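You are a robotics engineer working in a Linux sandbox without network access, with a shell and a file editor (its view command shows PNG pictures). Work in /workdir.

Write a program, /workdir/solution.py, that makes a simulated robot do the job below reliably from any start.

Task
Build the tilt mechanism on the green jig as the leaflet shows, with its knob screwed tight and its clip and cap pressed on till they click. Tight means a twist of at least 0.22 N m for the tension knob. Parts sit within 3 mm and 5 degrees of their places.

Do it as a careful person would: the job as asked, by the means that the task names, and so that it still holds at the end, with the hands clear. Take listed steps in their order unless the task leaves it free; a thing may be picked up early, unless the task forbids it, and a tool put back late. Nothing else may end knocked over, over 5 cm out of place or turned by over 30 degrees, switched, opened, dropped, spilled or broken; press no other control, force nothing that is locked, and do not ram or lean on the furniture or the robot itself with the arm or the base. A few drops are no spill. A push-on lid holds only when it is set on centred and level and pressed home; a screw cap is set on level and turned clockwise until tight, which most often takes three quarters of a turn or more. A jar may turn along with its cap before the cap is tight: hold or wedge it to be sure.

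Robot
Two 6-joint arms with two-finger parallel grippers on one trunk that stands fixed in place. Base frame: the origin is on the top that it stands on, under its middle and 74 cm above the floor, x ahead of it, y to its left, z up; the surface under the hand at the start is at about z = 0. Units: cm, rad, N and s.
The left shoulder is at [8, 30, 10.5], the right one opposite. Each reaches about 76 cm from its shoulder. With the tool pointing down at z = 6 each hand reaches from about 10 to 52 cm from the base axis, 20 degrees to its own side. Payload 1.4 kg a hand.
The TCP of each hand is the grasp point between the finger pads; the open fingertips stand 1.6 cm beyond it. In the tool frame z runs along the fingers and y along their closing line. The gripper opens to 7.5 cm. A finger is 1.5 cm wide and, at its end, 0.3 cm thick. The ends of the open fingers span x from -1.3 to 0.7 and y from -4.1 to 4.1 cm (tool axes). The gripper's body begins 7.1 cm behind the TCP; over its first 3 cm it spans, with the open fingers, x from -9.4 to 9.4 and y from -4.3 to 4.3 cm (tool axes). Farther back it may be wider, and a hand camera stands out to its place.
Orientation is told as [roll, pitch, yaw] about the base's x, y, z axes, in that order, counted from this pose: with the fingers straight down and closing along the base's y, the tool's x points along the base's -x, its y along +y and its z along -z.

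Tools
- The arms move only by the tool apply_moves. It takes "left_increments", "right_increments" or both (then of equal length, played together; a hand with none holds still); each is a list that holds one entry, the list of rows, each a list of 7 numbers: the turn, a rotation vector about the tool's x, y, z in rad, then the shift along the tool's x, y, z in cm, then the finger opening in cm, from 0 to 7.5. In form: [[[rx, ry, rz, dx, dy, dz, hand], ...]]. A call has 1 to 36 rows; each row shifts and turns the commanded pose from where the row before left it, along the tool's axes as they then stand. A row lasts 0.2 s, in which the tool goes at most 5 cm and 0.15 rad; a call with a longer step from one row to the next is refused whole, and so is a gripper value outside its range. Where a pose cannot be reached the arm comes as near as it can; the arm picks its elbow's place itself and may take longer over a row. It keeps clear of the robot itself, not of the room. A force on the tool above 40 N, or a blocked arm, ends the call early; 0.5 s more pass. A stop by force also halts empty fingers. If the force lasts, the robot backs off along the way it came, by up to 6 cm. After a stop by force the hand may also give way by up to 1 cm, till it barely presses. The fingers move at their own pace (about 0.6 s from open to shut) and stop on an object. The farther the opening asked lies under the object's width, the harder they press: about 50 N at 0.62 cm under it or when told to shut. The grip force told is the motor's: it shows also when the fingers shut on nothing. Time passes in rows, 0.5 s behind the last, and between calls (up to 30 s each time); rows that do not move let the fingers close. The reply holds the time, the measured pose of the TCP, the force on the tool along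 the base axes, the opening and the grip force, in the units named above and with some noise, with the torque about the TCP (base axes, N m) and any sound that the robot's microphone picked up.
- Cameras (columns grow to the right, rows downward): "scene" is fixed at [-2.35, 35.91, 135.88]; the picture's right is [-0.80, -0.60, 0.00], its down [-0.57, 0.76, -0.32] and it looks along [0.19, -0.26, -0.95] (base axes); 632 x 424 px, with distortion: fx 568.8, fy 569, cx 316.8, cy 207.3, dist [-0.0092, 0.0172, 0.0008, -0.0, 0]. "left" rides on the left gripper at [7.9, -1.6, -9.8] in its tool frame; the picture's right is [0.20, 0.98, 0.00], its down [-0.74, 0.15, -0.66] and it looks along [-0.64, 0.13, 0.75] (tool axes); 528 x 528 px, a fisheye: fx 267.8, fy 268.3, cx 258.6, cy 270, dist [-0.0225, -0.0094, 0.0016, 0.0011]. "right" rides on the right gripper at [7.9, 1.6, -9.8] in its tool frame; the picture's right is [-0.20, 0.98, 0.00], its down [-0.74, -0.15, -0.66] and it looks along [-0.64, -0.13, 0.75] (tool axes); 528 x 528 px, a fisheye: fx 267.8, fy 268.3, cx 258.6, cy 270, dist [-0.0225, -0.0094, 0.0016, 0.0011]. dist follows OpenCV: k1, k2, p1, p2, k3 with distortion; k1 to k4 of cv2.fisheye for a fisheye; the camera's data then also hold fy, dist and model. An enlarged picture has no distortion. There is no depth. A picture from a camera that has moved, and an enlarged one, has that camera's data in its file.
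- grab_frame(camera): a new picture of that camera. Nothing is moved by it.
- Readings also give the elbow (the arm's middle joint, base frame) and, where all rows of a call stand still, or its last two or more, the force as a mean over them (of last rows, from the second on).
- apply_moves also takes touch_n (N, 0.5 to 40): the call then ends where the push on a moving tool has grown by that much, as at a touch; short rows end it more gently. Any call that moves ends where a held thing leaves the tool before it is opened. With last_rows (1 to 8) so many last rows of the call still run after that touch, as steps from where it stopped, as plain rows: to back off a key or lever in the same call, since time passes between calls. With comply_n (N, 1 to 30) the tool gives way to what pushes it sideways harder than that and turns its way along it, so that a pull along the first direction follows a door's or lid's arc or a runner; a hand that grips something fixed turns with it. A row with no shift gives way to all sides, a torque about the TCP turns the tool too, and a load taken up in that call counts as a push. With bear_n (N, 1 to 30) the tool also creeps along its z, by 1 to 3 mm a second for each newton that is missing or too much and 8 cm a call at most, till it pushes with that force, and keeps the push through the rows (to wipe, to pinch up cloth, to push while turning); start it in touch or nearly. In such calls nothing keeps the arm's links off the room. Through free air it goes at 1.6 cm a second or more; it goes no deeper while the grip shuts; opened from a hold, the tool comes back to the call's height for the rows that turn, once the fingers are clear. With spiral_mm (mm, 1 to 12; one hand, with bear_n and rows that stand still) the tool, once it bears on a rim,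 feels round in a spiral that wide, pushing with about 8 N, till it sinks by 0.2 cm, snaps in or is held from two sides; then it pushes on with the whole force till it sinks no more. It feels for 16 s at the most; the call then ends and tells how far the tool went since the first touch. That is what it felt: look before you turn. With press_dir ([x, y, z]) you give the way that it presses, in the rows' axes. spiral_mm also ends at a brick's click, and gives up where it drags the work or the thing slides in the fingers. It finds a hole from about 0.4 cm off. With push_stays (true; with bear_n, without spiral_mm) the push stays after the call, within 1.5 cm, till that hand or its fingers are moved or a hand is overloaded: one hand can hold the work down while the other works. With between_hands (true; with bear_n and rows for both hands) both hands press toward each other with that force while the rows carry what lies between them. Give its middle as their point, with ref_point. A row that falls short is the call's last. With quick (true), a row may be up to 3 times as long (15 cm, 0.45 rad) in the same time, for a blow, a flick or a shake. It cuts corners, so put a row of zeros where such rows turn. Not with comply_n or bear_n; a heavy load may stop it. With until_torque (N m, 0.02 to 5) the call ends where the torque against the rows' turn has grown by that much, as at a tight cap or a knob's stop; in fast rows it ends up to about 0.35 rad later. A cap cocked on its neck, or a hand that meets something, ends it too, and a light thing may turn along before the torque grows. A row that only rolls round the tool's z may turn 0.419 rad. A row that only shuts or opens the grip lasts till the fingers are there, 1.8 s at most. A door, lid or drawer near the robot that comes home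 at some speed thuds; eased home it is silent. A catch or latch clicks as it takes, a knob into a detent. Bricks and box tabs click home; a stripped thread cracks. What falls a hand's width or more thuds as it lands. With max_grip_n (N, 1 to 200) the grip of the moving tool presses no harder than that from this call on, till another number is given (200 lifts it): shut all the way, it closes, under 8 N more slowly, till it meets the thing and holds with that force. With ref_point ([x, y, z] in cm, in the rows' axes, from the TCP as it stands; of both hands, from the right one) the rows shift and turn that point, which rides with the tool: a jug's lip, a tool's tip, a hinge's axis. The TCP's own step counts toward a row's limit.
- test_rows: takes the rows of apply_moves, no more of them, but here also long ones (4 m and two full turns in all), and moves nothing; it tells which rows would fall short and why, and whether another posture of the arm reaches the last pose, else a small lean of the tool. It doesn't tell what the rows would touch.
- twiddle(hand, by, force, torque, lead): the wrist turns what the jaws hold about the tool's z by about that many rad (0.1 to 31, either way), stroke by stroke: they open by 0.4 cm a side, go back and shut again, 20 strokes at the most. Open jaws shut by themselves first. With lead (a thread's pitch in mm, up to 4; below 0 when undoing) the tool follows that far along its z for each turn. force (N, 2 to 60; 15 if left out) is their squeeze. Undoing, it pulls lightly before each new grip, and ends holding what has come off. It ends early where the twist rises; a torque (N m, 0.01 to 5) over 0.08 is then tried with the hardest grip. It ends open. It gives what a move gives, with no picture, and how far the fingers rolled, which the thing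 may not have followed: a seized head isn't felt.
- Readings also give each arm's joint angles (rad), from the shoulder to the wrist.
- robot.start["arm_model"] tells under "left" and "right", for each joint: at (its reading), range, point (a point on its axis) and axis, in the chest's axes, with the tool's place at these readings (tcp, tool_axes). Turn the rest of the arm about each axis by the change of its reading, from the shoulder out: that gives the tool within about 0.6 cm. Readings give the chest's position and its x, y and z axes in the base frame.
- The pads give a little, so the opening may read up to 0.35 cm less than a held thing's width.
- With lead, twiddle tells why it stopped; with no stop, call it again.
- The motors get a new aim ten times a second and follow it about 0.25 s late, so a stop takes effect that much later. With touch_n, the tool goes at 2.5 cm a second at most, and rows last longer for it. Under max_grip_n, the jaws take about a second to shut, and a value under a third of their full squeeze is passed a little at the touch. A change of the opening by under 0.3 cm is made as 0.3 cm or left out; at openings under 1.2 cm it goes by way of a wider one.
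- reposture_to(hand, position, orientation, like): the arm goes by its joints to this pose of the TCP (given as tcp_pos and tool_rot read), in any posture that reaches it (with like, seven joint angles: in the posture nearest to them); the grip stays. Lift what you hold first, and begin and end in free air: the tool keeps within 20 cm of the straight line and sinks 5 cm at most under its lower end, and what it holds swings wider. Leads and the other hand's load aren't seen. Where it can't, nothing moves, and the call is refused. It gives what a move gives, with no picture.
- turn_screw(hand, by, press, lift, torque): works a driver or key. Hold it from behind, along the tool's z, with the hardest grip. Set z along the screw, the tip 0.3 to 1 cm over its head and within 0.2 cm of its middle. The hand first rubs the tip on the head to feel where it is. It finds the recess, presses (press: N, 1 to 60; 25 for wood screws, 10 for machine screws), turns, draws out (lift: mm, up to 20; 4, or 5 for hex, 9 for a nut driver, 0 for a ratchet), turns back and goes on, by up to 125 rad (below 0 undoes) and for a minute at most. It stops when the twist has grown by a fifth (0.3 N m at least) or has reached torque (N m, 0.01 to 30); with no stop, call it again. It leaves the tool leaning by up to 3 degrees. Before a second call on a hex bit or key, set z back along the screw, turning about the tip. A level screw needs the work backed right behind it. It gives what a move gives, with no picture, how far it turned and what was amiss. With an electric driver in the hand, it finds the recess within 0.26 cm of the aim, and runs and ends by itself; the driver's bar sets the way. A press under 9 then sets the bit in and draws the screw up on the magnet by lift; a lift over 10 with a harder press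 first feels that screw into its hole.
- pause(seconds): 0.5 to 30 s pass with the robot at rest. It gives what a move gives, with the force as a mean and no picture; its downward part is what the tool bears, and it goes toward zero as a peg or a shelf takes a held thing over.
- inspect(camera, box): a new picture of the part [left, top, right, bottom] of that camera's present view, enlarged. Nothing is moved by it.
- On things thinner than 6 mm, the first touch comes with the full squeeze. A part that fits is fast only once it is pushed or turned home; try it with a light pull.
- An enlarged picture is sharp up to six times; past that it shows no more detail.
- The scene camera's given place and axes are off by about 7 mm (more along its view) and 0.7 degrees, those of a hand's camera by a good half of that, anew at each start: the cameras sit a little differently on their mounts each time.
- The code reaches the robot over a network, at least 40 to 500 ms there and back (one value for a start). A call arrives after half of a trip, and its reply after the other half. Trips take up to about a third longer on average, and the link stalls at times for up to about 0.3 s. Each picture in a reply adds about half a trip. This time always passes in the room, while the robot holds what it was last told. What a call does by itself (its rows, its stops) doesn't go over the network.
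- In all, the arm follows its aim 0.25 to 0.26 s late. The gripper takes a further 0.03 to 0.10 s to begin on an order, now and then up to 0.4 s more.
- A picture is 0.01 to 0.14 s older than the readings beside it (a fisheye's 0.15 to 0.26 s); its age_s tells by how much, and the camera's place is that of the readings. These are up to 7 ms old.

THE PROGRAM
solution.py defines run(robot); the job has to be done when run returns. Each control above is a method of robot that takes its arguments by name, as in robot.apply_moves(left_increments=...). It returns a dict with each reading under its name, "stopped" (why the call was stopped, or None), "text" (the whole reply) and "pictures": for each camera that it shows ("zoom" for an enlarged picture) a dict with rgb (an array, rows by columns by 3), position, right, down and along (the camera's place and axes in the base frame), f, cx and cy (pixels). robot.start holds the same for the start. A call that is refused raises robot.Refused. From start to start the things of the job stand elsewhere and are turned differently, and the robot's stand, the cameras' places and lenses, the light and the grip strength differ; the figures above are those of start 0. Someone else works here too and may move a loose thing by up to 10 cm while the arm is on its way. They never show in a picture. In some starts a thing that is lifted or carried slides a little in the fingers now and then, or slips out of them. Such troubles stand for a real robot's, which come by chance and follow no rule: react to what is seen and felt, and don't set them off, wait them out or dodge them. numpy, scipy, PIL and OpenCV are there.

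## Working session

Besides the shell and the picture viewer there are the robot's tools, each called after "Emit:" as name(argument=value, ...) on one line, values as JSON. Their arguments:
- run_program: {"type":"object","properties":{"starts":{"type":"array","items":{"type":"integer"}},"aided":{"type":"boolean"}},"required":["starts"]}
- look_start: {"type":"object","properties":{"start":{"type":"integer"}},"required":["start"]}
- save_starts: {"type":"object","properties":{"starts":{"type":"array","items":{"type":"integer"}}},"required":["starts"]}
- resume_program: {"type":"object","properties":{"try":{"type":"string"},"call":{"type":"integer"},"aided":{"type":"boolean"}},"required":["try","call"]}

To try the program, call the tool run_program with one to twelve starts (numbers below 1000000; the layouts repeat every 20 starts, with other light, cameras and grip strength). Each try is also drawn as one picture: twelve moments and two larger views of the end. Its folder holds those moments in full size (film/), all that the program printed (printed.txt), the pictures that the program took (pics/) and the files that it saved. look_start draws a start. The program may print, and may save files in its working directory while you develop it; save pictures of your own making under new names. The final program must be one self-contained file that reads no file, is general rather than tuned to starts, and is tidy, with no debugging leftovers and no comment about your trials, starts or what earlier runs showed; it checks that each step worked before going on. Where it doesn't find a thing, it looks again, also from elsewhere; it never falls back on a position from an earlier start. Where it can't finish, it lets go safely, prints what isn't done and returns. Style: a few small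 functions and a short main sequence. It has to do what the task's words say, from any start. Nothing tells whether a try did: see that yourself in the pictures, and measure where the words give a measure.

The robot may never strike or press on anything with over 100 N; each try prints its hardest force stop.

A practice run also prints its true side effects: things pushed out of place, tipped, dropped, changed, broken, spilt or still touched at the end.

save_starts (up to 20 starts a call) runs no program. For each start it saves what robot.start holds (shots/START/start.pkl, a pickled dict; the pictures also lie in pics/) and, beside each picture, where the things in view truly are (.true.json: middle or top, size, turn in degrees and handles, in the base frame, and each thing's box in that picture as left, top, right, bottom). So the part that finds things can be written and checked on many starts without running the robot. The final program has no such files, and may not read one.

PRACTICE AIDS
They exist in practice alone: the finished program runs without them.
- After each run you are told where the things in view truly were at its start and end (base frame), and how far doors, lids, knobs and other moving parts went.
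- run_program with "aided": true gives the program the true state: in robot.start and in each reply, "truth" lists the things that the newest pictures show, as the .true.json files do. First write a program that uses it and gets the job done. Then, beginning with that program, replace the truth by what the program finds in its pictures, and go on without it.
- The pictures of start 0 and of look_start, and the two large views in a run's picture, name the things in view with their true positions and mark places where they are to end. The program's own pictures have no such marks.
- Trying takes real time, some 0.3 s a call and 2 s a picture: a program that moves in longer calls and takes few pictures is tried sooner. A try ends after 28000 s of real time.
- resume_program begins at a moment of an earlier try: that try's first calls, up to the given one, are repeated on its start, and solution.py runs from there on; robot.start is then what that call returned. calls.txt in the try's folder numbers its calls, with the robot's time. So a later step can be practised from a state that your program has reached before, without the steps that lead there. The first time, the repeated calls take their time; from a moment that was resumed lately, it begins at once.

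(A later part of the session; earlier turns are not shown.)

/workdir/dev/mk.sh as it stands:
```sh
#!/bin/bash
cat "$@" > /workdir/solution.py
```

```bash
cd /workdir/src; wc -l *.py; cat mk.sh; ls ../runs | tail -20
```

```text
    97 a_geo.py
   343 b_vis.py
   248 c_models.py
   211 d_arm.py
   142 e_find.py
   200 f_plan.py
   216 g_cell.py
   226 h_hand.py
   199 i_job.py
   110 y_dev.py
     2 z_all.py
    18 z_probe.py
    21 z_res.py
     4 z_survey.py
  2037 total
#!/bin/bash
cd /workdir/src; cat [a-x]_*.py y_dev.py "$@" > /workdir/solution.py; python3 -m pyflakes /workdir/solution.py 2>/dev/null; python3 -c "import sys; sys.path.insert(0,'/workdir'); import solution"
023_start121
023_start122
023_start123
023_start124
023_start125
023_start126
023_start127
024_start125
025_start128
025_start129
025_start130
025_start131
025_start132
025_start133
025_start134
025_start135
025_start136
025_start137
025_start138
025_start139
```

```bash
cd /workdir/src; cat a_*.py; cat b_*.py
```

```text
"""Builds the chair tilt mechanism on the green jig, with both arms and model-based vision.

Lengths are in cm, angles in rad. A pose is a 4 x 4 matrix. Once the jig is found, all poses
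are told in its frame: the origin on the table under its middle, x away from the robot, z up.
"""
import functools
import itertools

import cv2
import numpy as np
from scipy.optimize import least_squares
from scipy.spatial import ConvexHull
from scipy.spatial.transform import Rotation

inv = np.linalg.inv
norm = np.linalg.norm
X, Y, Z = np.eye(3)
DOWN = np.diag([-1.0, 1.0, -1.0])


class Trouble(Exception):
    """A step did not work out."""


# ---------------------------------------------------------------- poses

def rot(vector):
    return cv2.Rodrigues(np.asarray(vector, float))[0]


def rotvec(frames):
    return Rotation.from_matrix(frames[..., :3, :3]).as_rotvec()


def pose(place=(0, 0, 0), axes=np.eye(3)):
    result = np.eye(4)
    result[:3, :3], result[:3, 3] = axes, place
    return result


def flat(place=(0, 0, 0), yaw=0.0):
    return pose(place, rot(Z * yaw))


def carry(frame, points):
    return np.asarray(points, float) @ frame[:3, :3].T + frame[:3, 3]


def shifted(frames, shift):
    result = np.array(frames)
    result[..., :3, 3] += shift
    return result


def nudged(frame, step):
    """The pose turned by step[:3] about its own origin and shifted by step[3:], in the outer axes."""
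    return pose(frame[:3, 3] + step[3:], rot(step[:3]) @ frame[:3, :3])


def pivoted(point, turn):
    """The motion that turns by this rotation vector about a point."""
    return pose(point, rot(turn)) @ pose(-np.asarray(point))


def yawed(frame, turns):
    return [frame @ flat(yaw=turn) for turn in turns]


def gap(start, goal):
    """The step that nudges start into goal."""
    turn = rotvec(goal[..., :3, :3] @ np.swapaxes(start[..., :3, :3], -1, -2))
    return np.concatenate([turn, goal[..., :3, 3] - start[..., :3, 3]], axis=-1)


def heading(frame):
    return np.arctan2(frame[1, 0] - frame[0, 1], frame[0, 0] + frame[1, 1])


def wrap(angle, period=2 * np.pi):
    return (angle + period / 2) % period - period / 2


def unit(vector):
    return vector / max(norm(vector), 1e-9)


def squared(columns):
    """The rotation nearest to these three axes."""
    left, _, right = np.linalg.svd(np.transpose(columns))
    return left @ right


def hand_pose(place, yaw=0.0, lean=0.0):
    """A tool pose whose fingers point down, leaning ahead about their closing line."""
    return pose(place, rot(Z * yaw) @ rot(-Y * lean) @ DOWN)


# ---------------------------------------------------------------- shapes

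class Shape:
    """Edges to be matched in pictures, and convex solids that hide them."""

    def __init__(self):
        self.marks = np.zeros((0, 9))
        self.tubes, self.walls, self.solids, self.hulls, self.skin = [], [], [], [], np.zeros((0, 3))

    def line(self, start, end, tint=(0, 0, 0), pitch=0.3):
        """A straight edge. tint is the colour step from its right to its left, seen from above."""
        self.marks = np.vstack([self.marks, line_marks(start, end, pitch, tint)])
        return self

    def loop(self, points, tint=(0, 0, 0), pitch=0.3):
        for start, end in zip(points, np.roll(points, -1, axis=0)):
            self.line(start, end, tint, pitch)
        return self

    def ring(self, middle, radius, axis=Z, tint=(0, 0, 0)):
        count = int(np.clip(radius * 32, 10, 48))
        spokes = circle(axis, count)
        marks = np.c_[middle + radius * spokes, np.cross(axis, spokes), np.tile(tint, (count, 1))]
        self.marks = np.vstack([self.marks, marks])
        return self

    def tube(self, start, end, radius, facing=np.zeros(3), tint=np.zeros(3)):
        """A cylinder's side, or the quarter of it that faces this way; its outline depends on the eye."""
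        self.tubes.append((start, end, radius, facing, tint))
        return self

    def pillow(self, xs, ys, zs, radius):
        """A block with rounded edges."""
        ways = np.array(list(itertools.product((-1, 1), repeat=3)))
        corners = np.array(list(itertools.product(xs, ys, zs))) - radius * ways
        for first, second in itertools.combinations(range(8), 2):
            if (ways[first] != ways[second]).sum() == 1:
                self.tube(corners[first], corners[second], radius, ways[first] + ways[second])
        return self.solid(corners + 0.7 * radius * ways)

    def slab(self, outline, low, high, tint, pitch=0.5):
        """A slab of which only the outline shows; tint is the colour step into it."""
        for start, end in zip(outline, np.roll(outline, -1, axis=0)):
            self.walls.append([line_marks((*start, z), (*end, z), pitch, tint) for z in (low, high)])
        return self

    def solid(self, points):
        hull = ConvexHull(points)
        self.solids.append(np.unique(hull.equations.round(6), axis=0))
        self.hulls.append(hull.points)
        sides = {tuple(sorted(pair)) for corners in hull.simplices for pair in itertools.combinations(corners, 2)}
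        skin = np.vstack([hull.points] + [line_marks(*hull.points[list(side)], 1.0)[:, :3] for side in sorted(sides)])
        self.skin = np.vstack([self.skin, skin[np.unique(skin.round(), axis=0, return_index=True)[1]]])
        return self

    def block(self, xs, ys, zs):
        return self.solid(np.array(list(itertools.product(xs, ys, zs)), float))

    def prism(self, outline, low, high):
        """An upright convex prism with all its edges."""
        bottom, top = (np.c_[outline, np.full(len(outline), z)] for z in (low, high))
        for start, end in zip(bottom, top):
            self.line(start, end)
        return self.loop(bottom).loop(top).solid(np.vstack([bottom, top]))

    def round(self, profile, axis=Z, middle=(0, 0, 0)):
        """A convex body of revolution; profile lists (radius, height) from one end to the other."""
        stations = [(radius, middle + axis * height) for radius, height in profile]
        for radius, place in stations:
            self.ring(place, radius, axis)
        for (radius, start), (next_radius, end) in zip(stations, stations[1:]):
            if abs(radius - next_radius) < 0.01:
                self.tube(start, end, radius)
        return self.solid(np.vstack([place + radius * circle(axis, 16) for radius, place in stations]))

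    def add(self, other, place):
        """Takes in the solids of another shape that stands at this pose."""
        self.solids += [faces @ inv(place) for faces in other.solids]
        self.skin = np.vstack([self.skin, carry(place, other.skin)])
        return self

    def edges(self, eye):
        """The marks, with the outlines of the round bodies as they are seen from eye."""
        marks = [self.marks]
        for foot, top in self.walls:
            way = 1 if foot[0, 4] * (eye[0] - foot[0, 0]) > foot[0, 3] * (eye[1] - foot[0, 1]) else -1
            for rim, side in ((foot, way), (top, -way)):
                if way * (eye[2] - rim[0, 2]) > 0:
                    marks.append(rim * np.repeat([1, 1, side], 3))
        for start, end, radius, facing, tint in self.tubes:
            axis = (end - start) / norm(end - start)
            toward = eye - start - axis * (axis @ (eye - start))
            share = min(radius / norm(toward), 0.99)
            toward /= norm(toward)
            for side in (-1, 1):
                out = radius * (share * toward + side * np.sqrt(1 - share ** 2) * np.cross(axis, toward))
                if out @ facing >= 0.66 * radius * norm(facing):
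                    marks.append(line_marks(start + out, end + out, 0.2, side * tint))
        return np.vstack(marks)

    def distance(self, points):
        """About how far these points lie outside the solids."""
        return np.min([(points @ faces[:, :3].T + faces[:, 3]).max(axis=-1) for faces in self.solids], axis=0)

    def hides(self, eye, points, margin):
        """Which points lie behind a solid that is grown by margin."""
        hidden = np.zeros(len(points), bool)
        for faces in self.solids:
            outside = points @ faces[:, :3].T + faces[:, 3] - margin
            rate = (eye - points) @ faces[:, :3].T
            rate[np.abs(rate) < 1e-9] = 1e-9
            cross = -outside / rate
            enter = np.where(rate < 0, cross, 0).max(axis=1, initial=0)
            leave = np.where(rate > 0, cross, 1).min(axis=1, initial=1)
            hidden |= enter < leave
        return hidden


def circle(axis, count):
    first = np.cross(axis, Y if abs(axis[1]) < 0.9 else X)
    angles = (np.arange(count)[:, None] + 0.5) * 2 * np.pi / count
    return np.cos(angles) * first + np.sin(angles) * np.cross(axis, first)


def line_marks(start, end, pitch, tint=(0, 0, 0)):
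    along = np.subtract(end, start, dtype=float)
    count = max(1, int(norm(along) / pitch))
    places = start + along * (np.arange(count)[:, None] + 0.5) / count
    return np.c_[places, np.tile(np.r_[along / norm(along), tint], (count, 1))]


def rectangle(x, y, half_x, half_y, z=None):
    corners = np.array([(1, -1), (1, 1), (-1, 1), (-1, -1)]) * (half_x, half_y) + (x, y)
    return corners if z is None else np.c_[corners, np.full(4, z)]


# ---------------------------------------------------------------- pictures

GAMMA = 1.6


class Picture:
    """One picture with its camera's pose, and the placed shapes that hide a part of it."""

    def __init__(self, data, camera, blockers=()):
        self.data, self.pose, self.blockers = data, camera, list(blockers)
        self.size = np.array(data["rgb"].shape[1::-1])
        self.light = cv2.GaussianBlur((data["rgb"].astype(np.float32) / 255) ** GAMMA, (0, 0), 0.8)
        self.tone = np.log(255 * self.light ** (1 / GAMMA) + 16)

    def pixels(self, points):
        local = (np.reshape(points, (-1, 3)) - self.pose[:3, 3]) @ self.pose[:3, :3]
        return lens_pixels(self.data, local)

    def shows(self, pixels, border=3):
        inside = ((pixels > border) & (pixels < self.size - 1 - border)).all(axis=-1)
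        if self.data.get("model") == "fisheye":
            inside &= norm(pixels - self.size / 2, axis=-1) < 0.535 * self.size[0] - border
        return inside

    def scale(self, point):
        """Pixels to the cm at this point."""
        ray = point - self.pose[:3, 3]
        depth = norm(ray) if self.data.get("model") == "fisheye" else ray @ self.pose[:3, 2]
        return self.data["f"] / max(depth, 1.0)

    def outline(self, shape, frame, blockers=()):
        """The shape's visible marks, their pixels and their normals in the picture."""
        eye = carry(inv(frame), self.pose[:3, 3])
        marks = shape.edges(eye)
        marks = marks[~shape.hides(eye, marks[:, :3], -0.045)]
        points = carry(frame, marks[:, :3])
        pixels = self.pixels(points)
        along = self.pixels(points + 0.02 * marks[:, 3:6] @ frame[:3, :3].T) - pixels
        length = norm(along, axis=1)
        good = self.shows(pixels) & (length > 0.005 * self.scale(frame[:3, 3]))
        for other, place in self.blockers + list(blockers):
            back = inv(place)
            good &= ~other.hides(carry(back, self.pose[:3, 3]), carry(back, points), 0.03)
        normals = np.c_[along[:, 1], -along[:, 0]] / np.maximum(length, 1e-9)[:, None]
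        return marks[good], pixels[good], normals[good]

    def find_edges(self, pixels, normals, tints, reach):
        """Offset and strength of the best edge within reach of each pixel, along its normal."""
        step = max(0.5, reach / 12)
        offsets = np.arange(-reach - 3 * step, reach + 3.01 * step, step)
        across = pixels[:, None] + offsets[None, :, None] * normals[:, None]
        along = np.c_[-normals[:, 1], normals[:, 0]][:, None]
        light = sum(sample(self.light, across + side * along) for side in (-2, 0, 2)) / 3
        tone = np.log(255 * light ** (1 / GAMMA) + 16)
        change, offsets = tone[:, 3:] - tone[:, :-3], (offsets[3:] + offsets[:-3]) / 2
        strength = np.where(tints.any(axis=1)[:, None], np.einsum("nsc,nc->ns", change, tints), norm(change, axis=2))
        slope = norm(light[:, 3:] - light[:, :-3], axis=2)
        before, here, after = slope[:, :-2], slope[:, 1:-1], slope[:, 2:]
        peak = np.where((here > before) & (here >= after), np.maximum(strength[:, 1:-1], 0), 0)
        rows = np.arange(len(pixels))
        best = np.argmax(np.sqrt(peak) * np.exp(-(offsets[1:-1] / reach) ** 2), axis=1)
        before, here, after = before[rows, best], here[rows, best], after[rows, best]
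        fine = np.clip(0.5 * (before - after) / np.minimum(before - 2 * here + after, -1e-6), -0.5, 0.5)
        return offsets[1:-1][best] + fine * step, peak[rows, best]


def shoot(robot, name, camera, point, radius, blockers=()):
    """A new picture of the camera that stands at this pose: the whole one, or enlarged around a point."""
    if point is None:
        return Picture(robot.grab_frame(camera=name)["pictures"][name], camera, blockers)
    lens, local = robot.start["pictures"][name], carry(inv(camera), [point])
    size = np.array(lens["rgb"].shape[1::-1])
    half = np.clip(lens["f"] * radius / norm(local), size.min() / 12, size.min() / 3)
    middle = np.clip(lens_pixels(lens, local)[0], half, size - half)
    box = np.r_[middle - half, middle + half].round().astype(int).tolist()
    return Picture(robot.inspect(camera=name, box=box)["pictures"]["zoom"], camera, blockers)


def camera_pose(data):
    return pose(data["position"], squared([data["right"], data["down"], data["along"]]))


def lens_pixels(lens, local):
    """Pixels of points that are given in the camera's axes."""
    k = lens.get("dist", np.zeros(5))
    if lens.get("model") == "fisheye":
        radius = norm(local[:, :2], axis=1) + 1e-9
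        angle = np.arctan2(radius, local[:, 2])
        stretch = angle * np.polyval([k[3], k[2], k[1], k[0], 1], np.minimum(angle, 1.3) ** 2) / radius
        plane = local[:, :2] * stretch[:, None]
    else:
        plane = local[:, :2] / np.maximum(local[:, 2:], 0.01)
        square = np.minimum((plane ** 2).sum(axis=1, keepdims=True), 1.0)
        plane = plane * (1 + k[0] * square + k[1] * square ** 2) + 2 * plane * (plane @ [[k[3]], [k[2]]]) \
            + square * [k[3], k[2]]
    return plane * [lens["f"], lens.get("fy", lens["f"])] + [lens["cx"], lens["cy"]]


def sample(image, pixels):
    return cv2.remap(image, pixels.astype(np.float32), None, cv2.INTER_LINEAR, borderMode=cv2.BORDER_REPLICATE)


# ---------------------------------------------------------------- fitting shapes to pictures

class Fit:
    """A fitted pose, the share of the visible marks that lie on edges, and the pose's covariance."""

    def __init__(self, frame, share=0.0, count=0, covariance=np.eye(6)):
        self.pose, self.share, self.count, self.covariance = frame, share, count, covariance


def merit(fit):
    return fit.count * fit.share


def refine(shape, pictures, frame, spread, reaches, blockers=(), anchor=None):
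    """Moves the shape's edges onto the pictures' edges; spread is the pose's uncertainty about anchor."""
    anchor = frame if anchor is None else anchor
    spread = np.asarray(spread, float)
    prior = np.diag(spread ** -2.0) if spread.ndim == 1 else inv(spread)
    for reach in reaches:
        matches = []
        for picture in pictures:
            marks, pixels, normals = picture.outline(shape, frame, blockers)
            if len(marks):
                window = max(2.0, reach * picture.scale(frame[:3, 3]))
                offsets, strength = picture.find_edges(pixels, normals, marks[:, 6:], window)
                weight = np.clip((strength - 0.015) / 0.06, 0, 1)
                matches.append((picture, marks[:, :3], pixels + offsets[:, None] * normals, normals, weight, window))
        if not matches:
            return Fit(frame)
        for _ in range(3):
            normal, pull, hits = prior.copy(), -prior @ gap(anchor, frame), []
            for picture, points, targets, normals, weight, window in matches:
                def misses(step):
                    return ((picture.pixels(carry(nudged(frame, step), points)) - targets) * normals).sum(axis=1)
                miss = misses(np.zeros(6))
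                slopes = np.array([(misses(step) - miss) / 1e-4 for step in 1e-4 * np.eye(6)]).T
                slack = max(0.6, 0.3 * window)
                trust = weight / (1 + (miss / slack) ** 2) ** 2 / (3 * slack) ** 2
                normal += slopes.T @ (slopes * trust[:, None])
                pull -= slopes.T @ (miss * trust)
                hits.append(weight * (np.abs(miss) < max(1.0, 0.025 * picture.scale(frame[:3, 3]))))
            frame = nudged(frame, np.linalg.solve(normal, pull))
    hits = np.concatenate(hits)
    return Fit(frame, hits.mean(), hits.sum(), inv(normal))


def slide(shape, picture, frames, reach, grain, blockers=(), keep=3):
    """Slides each pose's outline over the picture, shrunk to grain pixels a cm; the best matches, best first."""
    place = frames[0][:3, 3]
    shrink = min(1.0, grain / picture.scale(place))
    tone = cv2.resize(picture.tone, None, fx=shrink, fy=shrink, interpolation=cv2.INTER_AREA)
    span = int(reach * picture.scale(place) * shrink) + 1
    maps = np.pad(edge_maps(tone), ((0, 0), (span + 1,) * 2, (span + 1,) * 2))
    found = []
    for frame in frames:
        marks, pixels, normals = picture.outline(shape, frame, blockers)
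        if len(marks) < 10:
            continue
        votes = np.zeros((2 * span + 1,) * 2, np.float32)
        cells = np.round((pixels + 0.5) * shrink + 0.5).astype(int)
        for (column, row), way in zip(cells, way_index(normals)):
            votes += maps[way, row:row + 2 * span + 1, column:column + 2 * span + 1]
        row, column = np.unravel_index(np.argmax(votes), votes.shape)
        shift = np.array([column - span, row - span]) / shrink
        found.append((votes.max() / len(marks), frame, carry(frame, marks[:, :3].mean(axis=0)), shift))
    return [dragged(picture, *match) for _, *match in sorted(found, key=lambda item: -item[0])[:keep]]


def dragged(picture, frame, point, shift):
    """The pose moved across the line of sight so that point shifts by these pixels."""
    ray = point - picture.pose[:3, 3]
    goal, move = picture.pixels(point)[0] + shift, np.zeros(3)
    for _ in range(3):
        here = picture.pixels(point + move)[0]
        slopes = (picture.pixels(point + move + 0.01 * np.eye(3)) - here).T / 0.01
        move += np.linalg.solve(np.vstack([slopes, ray]), np.r_[goal - here, 0])
    return shifted(frame, move)


def edge_maps(tone):
    """For each of eight directions, how clearly an edge runs across it, from 0 to 1."""
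    across, down = (cv2.Sobel(tone, cv2.CV_32F, *order) / 8 for order in ((1, 0), (0, 1)))
    total = np.sqrt((across ** 2 + down ** 2).sum(axis=2)) + 1e-6
    maps = []
    for angle in np.arange(8) * np.pi / 8:
        part = norm(across * np.cos(angle) + down * np.sin(angle), axis=2)
        maps.append(part / (part + 0.05) * (part / total) ** 6)
    return np.array([cv2.GaussianBlur(one, (0, 0), 0.6) for one in maps], np.float32)


def way_index(normals):
    return np.round(np.arctan2(normals[:, 1], normals[:, 0]) * 8 / np.pi).astype(int) % 8


def locate(shape, pictures, guess, spread, reach, variants=(), blockers=()):
    """Searches the first picture within reach of the guess and its variants, then fits the shape to all pictures."""
    ray = guess[:3, 3] - pictures[0].pose[:3, 3]
    depth = 0.6 * reach * ray / norm(ray)
    starts = [shifted(start, way * depth) for way in (0, -1, 1) for start in (guess, *variants)]
    starts = [guess] + slide(shape, pictures[0], starts, reach, max(12.0, 25.0 / reach), blockers)
    reaches = [max(0.05, min(reach / 4, 1.0) * 0.65 ** step) for step in range(7)]
    return max((refine(shape, pictures, start, spread, reaches, blockers, guess) for start in starts),
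               key=merit)
```

```bash
cd /workdir/src; cat c_*.py; cat d_*.py
```

```text
# ---------------------------------------------------------------- the hand, the jig and the parts

STUD = np.array([0.0, -6.2, 0.0])
STUD_TOP = 12.1
PIVOT = np.array([0.0, -0.47, 4.0])
TIPS = np.array([0.2, 0.0, 1.6])
ROUND, SIDE = 24, np.pi / 2
ALL_YAWS, ALL_LEANS, BOTH_WAYS = np.arange(ROUND) * np.pi / 12, np.arange(-3.15, 3.1, 0.1), (0.0, np.pi)
GREEN, BLUE, WHITE = np.array([-0.8, 1.2, -0.4]), np.array([-0.7, 0.0, 0.7]), np.full(3, 0.58)


@functools.lru_cache(maxsize=None)
def hand_shape(width, side):
    """The gripper at this opening with its camera, in the tool's frame; only the fingers have marks."""
    hand = Shape()
    for way in (-1, 1):
        def at(x, out, z):
            return np.array([x, way * (width / 2 + out), z])
        hand.line(at(0.5, 0, 1.6), at(-0.48, 0, 1.6), pitch=0.1).line(at(-0.48, 0, 1.6), at(-2.51, 0, -0.9), pitch=0.15)
        hand.line(at(0.66, 0, 1.6), at(0.66, 0.26, 1.6), pitch=0.08)
        hand.line(at(0.7, 0.31, 1.4), at(0.7, 0.754, -1.164), pitch=0.15)
        hand.line(at(0.7, 0.754, -1.164), at(0.77, 1.449, -3), pitch=0.15)
        tip, waist, root = ([at(x, out, z) for x in xs for out in outs] for z, xs, outs in (
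            (1.6, (-0.48, 0.66), (0, 0.26)), (-1.16, (-2.72, 0.7), (0, 0.75)), (-6, (-9, 0.75), (0.2, 2.6))))
        hand.solid(np.array(tip + waist)).solid(np.array(waist + root))
    hand.block((-9.5, 0.7), (-4.3, 4.3), (-9, -6.4)).block((-8, -1), (-3.2, 3.2), (-18, -9))
    return hand


@functools.lru_cache(maxsize=None)
def camera_shape(side):
    return Shape().block((6, 11.2), (-1.6 * side - 2.2, -1.6 * side + 2.2), (-13.5, -8.2))


def jig_shape():
    jig = Shape().block((-8.98, 8.98), (-11.98, 11.98), (0.06, 0.95)).block((-7.6, 7.6), (-10.2, 10.2), (0.9, 1.3))
    jig.slab(rectangle(0, 0, 9.0, 11.98), 0.09, 0.93, GREEN).slab(rectangle(0, 0, 7.6, 10.2), 1.0, 1.3, -GREEN)
    jig.loop(rectangle(-5.2, -5.5, 0.815, 2.216, 1.32), WHITE, 0.2)
    for x, y in rectangle(0, 0, 6.0, 8.8):
        jig.ring((x, y, 2.1), 0.2, tint=WHITE)
    for way in (-1, 1):
        jig.solid(np.array([(way * x, PIVOT[1] + y, z) for x in (2.93, 3.3)
                            for y, z in ((-2.6, 1.3), (2.6, 1.3), (-1.5, 5.3), (1.5, 5.3))]))
    jig.ring(STUD + 2.8 * Z, 1.11, tint=WHITE).solid(np.vstack([STUD + 1.1 * circle(Z, 12) + Z * z for z in (1.3, 2.78)]))
    return jig.round([(0.395, 2.8), (0.395, STUD_TOP - 0.1), (0.3, STUD_TOP)], middle=STUD)


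def jig_rim():
    rim = Shape()
    for way in (-1, 1):
        rim.block((way * 7.6, way * 9), (-12, 12), (0.5, 1)).block((-9, 9), (way * 10.2, way * 12), (0.5, 1))
    return rim


def leaflet_shape():
    sheet = np.array([(-9.6, -21, 0.3), (-9.6, 21, 0.3), (3.5, 21, 26.5), (3.5, -21, 26.5)])
    return Shape().loop(sheet, pitch=1.0).solid(np.vstack([sheet, [(9.6, -21, 0), (9.6, 21, 0)]]))


def rest_shape():
    """The wooden rest of the pin and the clip, in the pin's frame."""
    return Shape().block((-0.5, 7.5), (-6.9, 2.1), (-2.6, -1.6)).block((1.0, 7.0), (-0.8, 0.8), (-1.6, 0.1))


def robot_shape():
    """The mast and the arms' feet, in the base frame."""
    body = Shape().round([(5.5, 0), (5.5, 3)]).round([(3.5, 3), (3.5, 40)])
    for way in (-1, 1):
        body.round([(5.5, 0), (5.5, 15)], middle=np.array([6, 30 * way, 0])).block((3.5, 10.5), (20 * way, 40 * way), (0, 0.6))
    return body


def washer_shape(radius, height, hole, bevel):
    washer = Shape().round([(radius, bevel), (radius, height - bevel)])
    return washer.ring(Z * (height - bevel), hole).ring(Z * bevel, hole)


def cup_shape():
    cup = Shape().tube(Z * 0.03, Z * 1.15, 2.1).ring(Z * 0.03, 2.1).ring(Z * 1.15, 2.1)
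    cup.ring(Z * 1.2, 1.877).ring(Z * 1.1, 1.777).ring(Z * 0.3, 0.464).ring(Z * 0.03, 0.464)
    spokes = circle(Z, 12)
    for start, end in zip(spokes, np.roll(spokes, 1, axis=0)):
        cup.solid(np.array([radius * spoke + Z * z for spoke in (start, end) for radius in (1.85, 2.1) for z in (0.1, 1.12)]))
    return cup.solid(np.vstack([2.1 * spokes + Z * z for z in (0.03, 0.27)]))


def spring_shape():
    spring = Shape().slab(1.7 * circle(Z, 48)[:, :2], 0.24, 3.76, BLUE).tube(Z * 0.24, Z * 3.76, 1.7, tint=BLUE)
    return spring.solid(np.vstack([1.7 * circle(Z, 16) + Z * z for z in (0.24, 3.76)]))


def knob_shape():
    angles = np.arange(48) * np.pi / 24
    spokes = np.c_[np.cos(angles), np.sin(angles), np.zeros(48)]
    knob = Shape().ring(Z * 3.0, 1.11)
    for radius, z in ((2.37, 0.02), (2.37, 2.79), (2.17, 3.0)):
        knob.loop(spokes * (radius + 0.094 * np.cos(8 * angles))[:, None] + Z * z)
    for spoke in spokes[::6]:
        knob.tube(1.74 * spoke + Z * 0.1, 1.74 * spoke + Z * 2.7, 0.725)
    return knob.solid(np.vstack([radius * spokes[::6] + Z * z for radius, z in ((2.47, 0), (2.47, 2.75), (2.25, 2.97))]))


def cap_shape():
    return Shape().round([(1.6, 0.79), (1.6, 1.59), (1.4, 1.8)]).round([(1.03, 0.08), (1.03, 0.79)])


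def housing_shape():
    housing = Shape().prism(rectangle(-6.255, 0, 8.615, 2.8), 0.03, 2.58).ring(Z * 2.58, 0.43)
    housing.round([(1.865, 2.58), (1.865, 5.19)], middle=-10.14 * X).ring((-10.14, 0, 5.19), 1.508)
    return housing.ring((-5.7, -2.8, 1.25), 0.43, Y).ring((-5.7, 2.8, 1.25), 0.43, Y)


def lever_shape():
    lever = Shape().pillow((-1.22, 1.22), (-1.1, 1.1), (0.0, 1.4), 0.14)
    for start, end in ((-9.11, -1.22), (1.22, 3.08)):
        lever.round([(0.4, start), (0.4, end)], X, 0.87 * Z)
    paddle = np.array([(-9.11, -0.89), (-9.11, 0.89), (-13.33, 1.47), (-13.94, 0.98), (-13.94, -0.98), (-13.33, -1.47)])
    return lever.slab(paddle, 0.2, 1.35, -WHITE, 0.2).solid(np.array([(x, y, z) for x, y in paddle for z in (0.2, 1.35)]))


def pin_shape():
    pin = Shape().round([(0.79, -1.475), (0.9, -1.37), (0.9, -0.08)], X).round([(0.403, 0), (0.403, 6.72)], X)
    return pin.round([(0.288, 6.72), (0.288, 7.59)], X).round([(0.403, 7.59), (0.403, 7.7), (0.2, 8.25)], X)


def clip_shape():
    clip = Shape().prism(rectangle(0, 0, 0.594, 1.186), 4.456, 5.58).prism(rectangle(0, 0, 0.329, 1.2), 3.054, 4.456)
    for way in (-1, 1):
        clip.prism(rectangle(0, way * 0.755, 0.329, 0.445), 0.0, 3.054)
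    return clip


class Hold:
    """A way to hold a part: a point on it, its width there, the hand's yaws and leans, and how far the tips go past."""

    def __init__(self, point, width, yaws=ALL_YAWS, leans=np.arange(-0.25, 0.7, 0.1), depth=0.0, cost=0.0, force=200):
        self.point, self.width, self.leans, self.cost, self.force = point, width, np.array(leans), cost, force
        self.allowed = np.isin(np.arange(ROUND), np.round(np.multiply(yaws, 12 / np.pi)) % ROUND)[:, None]
        self.grasps = np.array([[hand_pose(point, yaw, lean) @ pose(depth * Z - TIPS) for lean in leans] for yaw in ALL_YAWS])


class Thing:
    """Something to be found: its shape, its height where it lies about, and its colour beside the table's.

    The colour is (brightness, red over green, green over blue, spread of the brightness), as logarithms.
    It is looked for on the patch, which is the whole shape if none is given.
    """

    def __init__(self, name, shape, colour, symmetry=1, lying=0.0, patch=None):
        self.name, self.shape, self.colour, self.symmetry, self.lying = name, shape, np.array(colour), symmetry, lying
        self.patch = patch or shape
        self.middle = (self.patch.skin.min(axis=0) + self.patch.skin.max(axis=0)) / 2
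        self.size = norm(self.patch.skin - self.middle, axis=1).max()

    def spread(self, guess, height):
        """How unsure the pose is while the thing stands somewhere near a guess."""
        yaw = 0.001 if self.symmetry == ROUND else 0.3 * self.symmetry
        return np.array([0.01, 0.01, yaw if guess[2, 2] > 0.99 else 0.3, 3.0, 3.0, height])


class Falls:
    """How a part may lie after a fall: the angles about a hinge at which it rests, and further ways to hold it then."""

    def __init__(self, rests, holds, hinge=Y, reversible=False):
        self.rests, self.holds, self.hinge, self.reversible = rests, holds, hinge, reversible


class Part(Thing):
    """A thing to be built in: its seat on the jig, the step at which it enters there, and the ways to hold it."""

    def __init__(self, name, shape, colour, seat, entry, holds, falls, symmetry=1, lying=0.0):
        super().__init__(name, shape, colour, symmetry, lying)
        self.seat, self.mouth, self.holds, self.falls = seat, norm(entry), holds, falls
        self.way = -entry / self.mouth
        self.flip = pivoted(self.middle, np.pi * X)

    def before(self, margin):
        """The step from the seat to where the part is this far from entering."""
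        return -(self.mouth + margin) * self.way

    def turned_like(self, frame, other):
        """The pose that looks the same as frame and is turned most like the other."""
        if self.falls.reversible and frame[:3, 2] @ other[:3, 2] < 0:
            frame = frame @ self.flip
        turn = heading(inv(frame) @ other)
        return frame @ flat(yaw=turn if self.symmetry == ROUND else turn - wrap(turn, 2 * np.pi / self.symmetry))

    def grounded(self, frame):
        """This pose lowered onto the table."""
        return shifted(frame, -Z * (frame[2, 3] if frame[2, 2] > 0.9999 else carry(frame, self.shape.skin)[:, 2].min()))

    def tipped(self, angle):
        return self.grounded(pose(axes=rot(angle * self.falls.hinge)))

    def laid(self, frame):
        """The pose in which the part comes to rest when it is let go like this over the table."""
        ups = [frame[:3, :3] @ rot(Z * 2 * np.pi * turn / self.symmetry) @ rot(-angle * self.falls.hinge) @ Z
               for angle in self.falls.rests for turn in range(self.symmetry)]
        up = max(ups, key=lambda one: one[2])
        return self.grounded(pivoted(carry(frame, self.middle), unit(np.cross(up, Z)) * np.arccos(min(up[2], 1))) @ frame)

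    def disorder(self, frame):
        """0 if the part lies as the parts are laid out, 1 if it rests otherwise on the table, 2 if it leans on something."""
        if frame[2, 2] > 0.997 and abs(frame[2, 3] - self.lying) < 0.9:
            return 0
        return 1 if norm(gap(frame, self.laid(frame)) * [14, 14, 14, 0, 0, 1]) < 0.9 else 2

    def spread(self, guess, height):
        return np.maximum(super().spread(guess, height), np.repeat([0.06 * (self.disorder(guess) == 2), 0], 3))


def round_part(name, shape, colour, seat, mouth, width, tips, waist, rests, symmetry=ROUND, force=200):
    """A round part that goes straight down into its seat; it is held at the height tips, or across its waist."""
    hold = Hold(tips * Z, width, ALL_YAWS[::ROUND // symmetry], force=force)
    spare = Hold(waist * Z, width, leans=ALL_LEANS, depth=min(waist - tips, 0.7), cost=0.4, force=force)
    return Part(name, shape, colour, pose(seat), mouth * Z, [hold], Falls(rests, [spare], Y, np.pi not in rests), symmetry)


def on_stud(height):
    return STUD + height * Z, STUD_TOP - height


JIG = Thing("green jig", jig_shape(), (-0.3, -0.38, 0.07, 0.5), patch=jig_rim())
ROBOT, LEAFLET, REST = robot_shape(), leaflet_shape(), rest_shape()
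STOP = round_part("rubber stop", washer_shape(1.1, 1.5, 0.4, 0.1), (0.37, -0.08, -0.08, 0.35), (0, 7.4, 1.3), 1.1,
                  2.2, 0.45, 0.75, (0, SIDE), force=18)
LEVER = Part("height lever", lever_shape(), (-0.3, -0.11, -0.18, 1.0), flat((0.08, 4.07, 1.3)), 1.15 * Z,
             [Hold(0.35 * Z, 2.2, BOTH_WAYS, (0.15, 0.25, 0.35, 0.45, 0.55))],
             Falls((0,), [Hold(0.35 * Z, 2.2, BOTH_WAYS, cost=1.1), Hold((-5, 0, 0.45), 0.8, BOTH_WAYS, cost=1.2)], X))
HOUSING = Part("rocker housing", housing_shape(), (-0.1, -0.13, -0.2, 0.5), flat(STUD + (-0.08, 0.05, 2.8), -SIDE), 9.3 * Z,
               [Hold((-10.14, 0, 3.0), 3.73, (SIDE - off, SIDE + off), cost=off) for off in ALL_YAWS[:5]],
               Falls((0, SIDE, -SIDE), [Hold((-10.14, 0, 4.0), 3.73, (SIDE, -SIDE), ALL_LEANS, 0.7, 0.6)], X))
PIN = Part("pivot pin", pin_shape(), (-0.2, 0.08, 0.45, 0.6), flat(PIVOT - 3.3 * X), -8.25 * X,
           [Hold((-1.0, 0, -0.55), 1.8, (0.0,), (0.45, 0.55))],
           Falls((0.064,), [Hold(-0.75 * X, 1.8, BOTH_WAYS, ALL_LEANS, 0.5, 1.1), Hold(2.5 * X, 0.8, BOTH_WAYS, ALL_LEANS, 0.4, 1.2)]),
           lying=2.6)
CLIP = Part("pin clip", clip_shape(), (-0.25, 0.7, -0.05, 0.6), flat(PIVOT * Y + (3.85, 0, 1.3)), 4.0 * Z,
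            [Hold(4.6 * Z, 2.37, BOTH_WAYS), Hold(4.6 * Z, 1.19, (-SIDE, SIDE), cost=0.12)],
            Falls((1.511,), [Hold(4.9 * Z, 2.37, BOTH_WAYS, ALL_LEANS, 0.3, 0.12)]), 2, lying=1.0)
CUP = round_part("spring cup", cup_shape(), (0.2, -0.11, -0.15, 0.6), *on_stud(5.38), 4.2, 0.35, 0.6, (0, SIDE, np.pi))
SPRING = round_part("tension spring", spring_shape(), (-0.3, -0.36, -0.52, 0.6), *on_stud(5.68), 3.4, 1.4, 2.0, (0, SIDE))
DISC = round_part("thrust disc", washer_shape(1.9, 0.9, 0.43, 0.08), (0.5, -0.1, -0.13, 0.35), *on_stud(9.68),
                  3.8, 0.3, 0.45, (0, SIDE))
KNOB = round_part("tension knob", knob_shape(), (-0.75, -0.11, -0.19, 0.45), *on_stud(10.58), 4.99, 0.6, 1.5, (0, SIDE, np.pi), 8)
CAP = round_part("knob cap", cap_shape(), (-0.1, 0.38, 0.5, 0.5), STUD + 12.8 * Z, 0.8, 3.2, 1.0, 1.3, (0, 0.9, SIDE, np.pi))
PARTS = [STOP, LEVER, HOUSING, PIN, CLIP, CUP, SPRING, DISC, KNOB, CAP]


# ---------------------------------------------------------------- arms

FLAW_SPREAD = np.r_[[0.04] * 6, 1e-4, [7e-4] * 3, [2e-3] * 2, [0.007] * 3, [0.6] * 3, 0.002, 0.002, 0.02, 1.5, 1.5, 0.1]
VIEW_SPREAD = np.r_[[0.004] * 3, [0.1] * 3]


class Chain:
    """An arm's nominal kinematics in the base frame, for many postures at once."""

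    def __init__(self, model, chest):
        used = np.any(model["axis"], axis=1)
        self.rest, self.limits = np.array(model["at"])[used], np.array(model["range"])[used]
        self.points = carry(chest, np.array(model["point"])[used])
        self.axes = np.array(model["axis"])[used] @ chest[:3, :3].T
        self.axes /= norm(self.axes, axis=1, keepdims=True)
        self.tool = chest @ pose(model["tcp"], squared(model["tool_axes"]))
        self.twists = np.zeros((6, 4, 4))
        for twist, point, axis in zip(self.twists, self.points, self.axes):
            twist[:3, :3], twist[:3, 3] = np.cross(np.eye(3), axis), np.cross(point, axis)

    def links(self, joints):
        """The points on the joints' axes, these axes, and the tool's pose."""
        angles = (joints - self.rest)[..., None, None]
        turns = np.eye(4) + np.sin(angles) * self.twists + (1 - np.cos(angles)) * (self.twists @ self.twists)
        for joint in range(1, 6):
            turns[..., joint, :, :] = turns[..., joint - 1, :, :] @ turns[..., joint, :, :]
        points = (turns[..., :3, :3] @ self.points[..., None])[..., 0] + turns[..., :3, 3]
        return points, (turns[..., :3, :3] @ self.axes[..., None])[..., 0], turns[..., 5, :, :] @ self.tool

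    def forward(self, joints):
        """The tool's pose, and for each joint how it turns and shifts the tool."""
        points, axes, tool = self.links(joints)
        return tool, np.concatenate([axes, np.cross(axes, tool[..., None, :3, 3] - points)], axis=-1)

    def solve(self, goals, joints, forward=None):
        """Joint angles for these poses, and how far they stay inside their limits (-1 if there are none)."""
        weights = np.r_[[20.0] * 3, [1.0] * 3]
        for _ in range(25):
            tool, rates = (forward or self.forward)(joints)
            miss, rates = gap(tool, goals) * weights, rates * weights
            if np.abs(miss).max() < 1e-3:
                break
            step = np.linalg.solve(rates @ np.swapaxes(rates, -1, -2) + np.eye(6), rates @ miss[..., None])[..., 0]
            joints = joints + step / np.maximum(1, np.abs(step).max(axis=-1, keepdims=True) / 0.4)
        slack = np.minimum(joints - self.limits[:, 0], self.limits[:, 1] - joints).min(axis=-1)
        return joints, np.where(norm(miss, axis=-1) < 0.02, slack, -1.0)

    def seeds(self, goals):
        """Rough joint angles for these poses of the base frame."""
        wrist = carry(inv(self.tool), self.points[5])
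        out = goals[..., :3, :3] @ wrist + goals[..., :3, 3] - self.points[0]
        bearing = np.arctan2(out[..., 1], out[..., 0])
        yaw = np.arctan2(-goals[..., 0, 1], goals[..., 1, 1])
        joints = np.broadcast_to(self.rest, bearing.shape + (6,)).copy()
        joints[..., 0] = bearing * self.axes[0, 2]
        joints[..., 5] = wrap(yaw - bearing) * self.axes[5, 2]
        return joints


class Arm:
    """One arm with its hand camera. What it sees of the jig and of its own fingers corrects its poses."""

    height_error = 0.4

    def __init__(self, robot, name):
        start = robot.start
        self.robot, self.name, self.side = robot, name, 1 if name == "left" else -1
        self.chain = Chain(start["arm_model"][name], pose(start["chest position"], squared(start["chest axes"])))
        self.base, self.flaws, self.views, self.finger_fit = np.eye(4), np.zeros(24), [], None
        self.joints, self.grip, self.sounds, self.taboos = self.chain.rest, 7.5, [], []
        self.read(start)
        self.aim = self.reading
        self.given_mount = inv(self.reading) @ camera_pose(start["pictures"][name])

    def read(self, reply):
        axes = Rotation.from_euler("xyz", reply[self.name + "_tool_rot"]).as_matrix() @ DOWN
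        self.reading = pose(reply[self.name + "_tcp_pos"], axes)
        self.joints = self.chain.solve(self.reading, np.delete(reply[self.name + "_joint angles"], 2))[0]
        self.width, self.force = reply[self.name + "_grip_width"], np.array(reply[self.name + "_ft_force"])
        self.torque = np.array(reply[self.name + "_wrist_torque"])
        self.sounds += [line for line in reply["text"].splitlines() if line.startswith("heard")]
        self.reply = reply

    def forward(self, joints, flaws=None):
        """The tool's true pose: the joints have offsets and sag, and the jig is not quite where it seemed."""
        flaws = self.flaws if flaws is None else flaws
        sag = self.chain.forward(joints)[1][..., 5] * flaws[6:12]
        tool, rates = self.chain.forward(joints + flaws[:6] + sag)
        return nudged(self.base, flaws[18:]) @ tool, rates

    def mount(self, flaws=None):
        flaws = self.flaws if flaws is None else flaws
        return inv(nudged(np.eye(4), flaws[12:18])) @ self.given_mount

    @property
    def tool(self):
        return self.forward(self.joints)[0]

    def solve(self, goals, joints=None):
        return self.chain.solve(goals, self.chain.seeds(inv(self.base) @ goals) if joints is None else joints, self.forward)

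    def reach(self, goals, joints=None):
        """Like solve, with less slack near a straight elbow, near the robot's body and near poses that have failed."""
        joints, slack = self.solve(goals, joints)
        points, _, tools = self.chain.links(joints)
        shoulder, elbow, wrist = (points[..., joint, :] for joint in (1, 2, 4))
        upper = np.concatenate([np.linspace(shoulder - 6 * Z, shoulder, 3), np.linspace(shoulder, elbow, 8)])
        upper = ((upper - tools[..., :3, 3])[..., None, :] @ tools[..., :3, :3])[..., 0, :]
        room = np.min([hand_shape(6.0, self.side).distance(upper).min(axis=0) - 2.5,
                       camera_shape(self.side).distance(upper).min(axis=0) - 2.5,
                       norm(np.linspace(elbow, wrist, 8)[..., :2], axis=-1).min(axis=0) - 9], axis=0)
        novelty = [norm(gap(taboo, goals) * [12, 12, 12, 1, 1, 1], axis=-1) / 50 for taboo in self.taboos]
        return joints, np.min([slack, joints[..., 2] - 0.33, room / 20, *novelty], axis=0)

    def calibrate(self):
        """Fits the flaws to all views of the jig and to the view of the fingers."""
        def misses(scaled):
            flaws, result = scaled * FLAW_SPREAD, [scaled]
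            if self.views:
                joints, cameras = (np.array(column) for column in zip(*self.views))
                result.append((gap(self.forward(joints, flaws)[0], cameras @ inv(self.mount(flaws))) / VIEW_SPREAD).ravel())
            if self.finger_fit:
                weights = np.linalg.cholesky(inv(self.finger_fit.covariance + np.diag(VIEW_SPREAD / 10) ** 2)).T
                result.append(weights @ gap(nudged(np.eye(4), flaws[12:18]), self.finger_fit.pose))
            return np.concatenate(result)
        self.flaws = least_squares(misses, self.flaws / FLAW_SPREAD, loss="soft_l1", f_scale=3.0, max_nfev=20).x * FLAW_SPREAD

    def look(self, point=None, radius=0.0):
        tool = self.tool
        hand = (hand_shape(round(self.width, 1), self.side), tool)
        return shoot(self.robot, self.name, tool @ self.mount(), point, radius, [hand])

    def rest(self, seconds=0.5):
        self.read(self.robot.pause(seconds=seconds))

    def row_to(self, aim):
        """The row that takes the commanded pose to aim, rounded as the robot takes it."""
        step = inv(self.aim) @ aim
        turn, shift = rotvec(step).round(3), step[:3, 3].round(2)
        self.aim = self.aim @ pose(shift, rot(turn))
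        return [*turn.tolist(), *shift.tolist(), self.grip], self.aim

    def can_take(self, tools):
        """Asks the robot whether the arm can go through these poses; if not, it keeps away from them from now on."""
        aim, postures = self.aim, self.solve(np.array(tools))[0]
        postures = np.vstack([np.linspace(self.joints, postures[0], 16)[1:-1], postures])
        rows = [self.row_to(tool)[0] for tool in self.chain.forward(postures)[0]]
        self.aim = aim
        if "body" in self.robot.test_rows(**{self.name + "_increments": [rows]})["text"]:
            self.taboos += tools
            note("TABOO", self.name, tools[0][:3, 3])
            return False
        return True

    def play(self, aims, **options):
        """Leads the commanded pose through these nominal poses; tells whether it got through unstopped."""
        rows = []
        for aim in aims:
            start, step = self.aim, gap(self.aim, aim)
            count = int(max(norm(step[:3]) / 0.145, norm(step[3:]) / 4.5)) + 1
            rows += [self.row_to(nudged(start, step * (row + 1) / count)) for row in range(count)]
        for first in range(0, len(rows), 36):
            steps, aims = zip(*rows[first:first + 36])
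            self.read(self.robot.apply_moves(**{self.name + "_increments": [list(steps)]}, **options))
            if self.reply["stopped"] or np.abs(gap(aims[-1], self.reading) * [20, 20, 20, 1, 1, 1]).max() > 3.0:
                self.aim = self.reading
                return False
        return True

    def swing(self, postures, pace=3.0):
        """Goes through these postures, straight in the joints."""
        aims, here = [], self.chain.solve(self.aim, self.joints)[0]
        for posture in postures:
            probe = self.chain.forward(np.linspace(here, posture, 13))[0]
            steps = gap(probe[:-1], probe[1:])
            count = 12 * max(norm(steps[:, :3], axis=1).max() / 0.11, norm(steps[:, 3:], axis=1).max() / pace)
            aims += list(self.chain.forward(np.linspace(here, posture, int(count) + 2)[1:])[0])
            here = posture
        return self.play(aims)

    def trace(self, tools, **options):
        """Leads the tool through these true poses, one to a row."""
        return self.play(self.chain.forward(self.solve(tools, np.tile(self.joints, (len(tools), 1)))[0])[0], **options)

    def error(self, goal):
        """The step from the pose that is read now to the one that would be read at the goal."""
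        return gap(self.reading, self.chain.forward(self.solve(goal, self.joints)[0])[0])

    def move(self, step, pace=1.5, **options):
        count = int(max(norm(step[3:]) / pace, norm(step[:3]) / 0.08)) + 1
        return self.play([nudged(self.aim, step * row / count) for row in range(1, count + 1)], **options)

    def glide(self, goal, pace=1.5, **options):
        """Goes straight to the goal, leaving behind whatever the arm pressed with."""
        return self.move(self.error(goal) + gap(self.aim, self.reading), pace, **options)

    def settle(self, goal, within=0.1, weights=np.ones(3), pace=1.5):
        """Glides to the goal and makes up for the joints' friction, in half steps since they stick and slip."""
        free = norm(self.error(goal)[3:]) < 0.4 or self.glide(goal, pace)
        for _ in range(7):
            error = self.error(goal)
            if not free or norm(error * np.r_[4, 4, 4, weights]) < within:
                break
            free = self.move(0.55 * error)
        return free

    def fingers(self, opening, **options):
        self.grip = float(np.clip(opening, 0, 7.5))
        return self.play([self.aim], **options)
```

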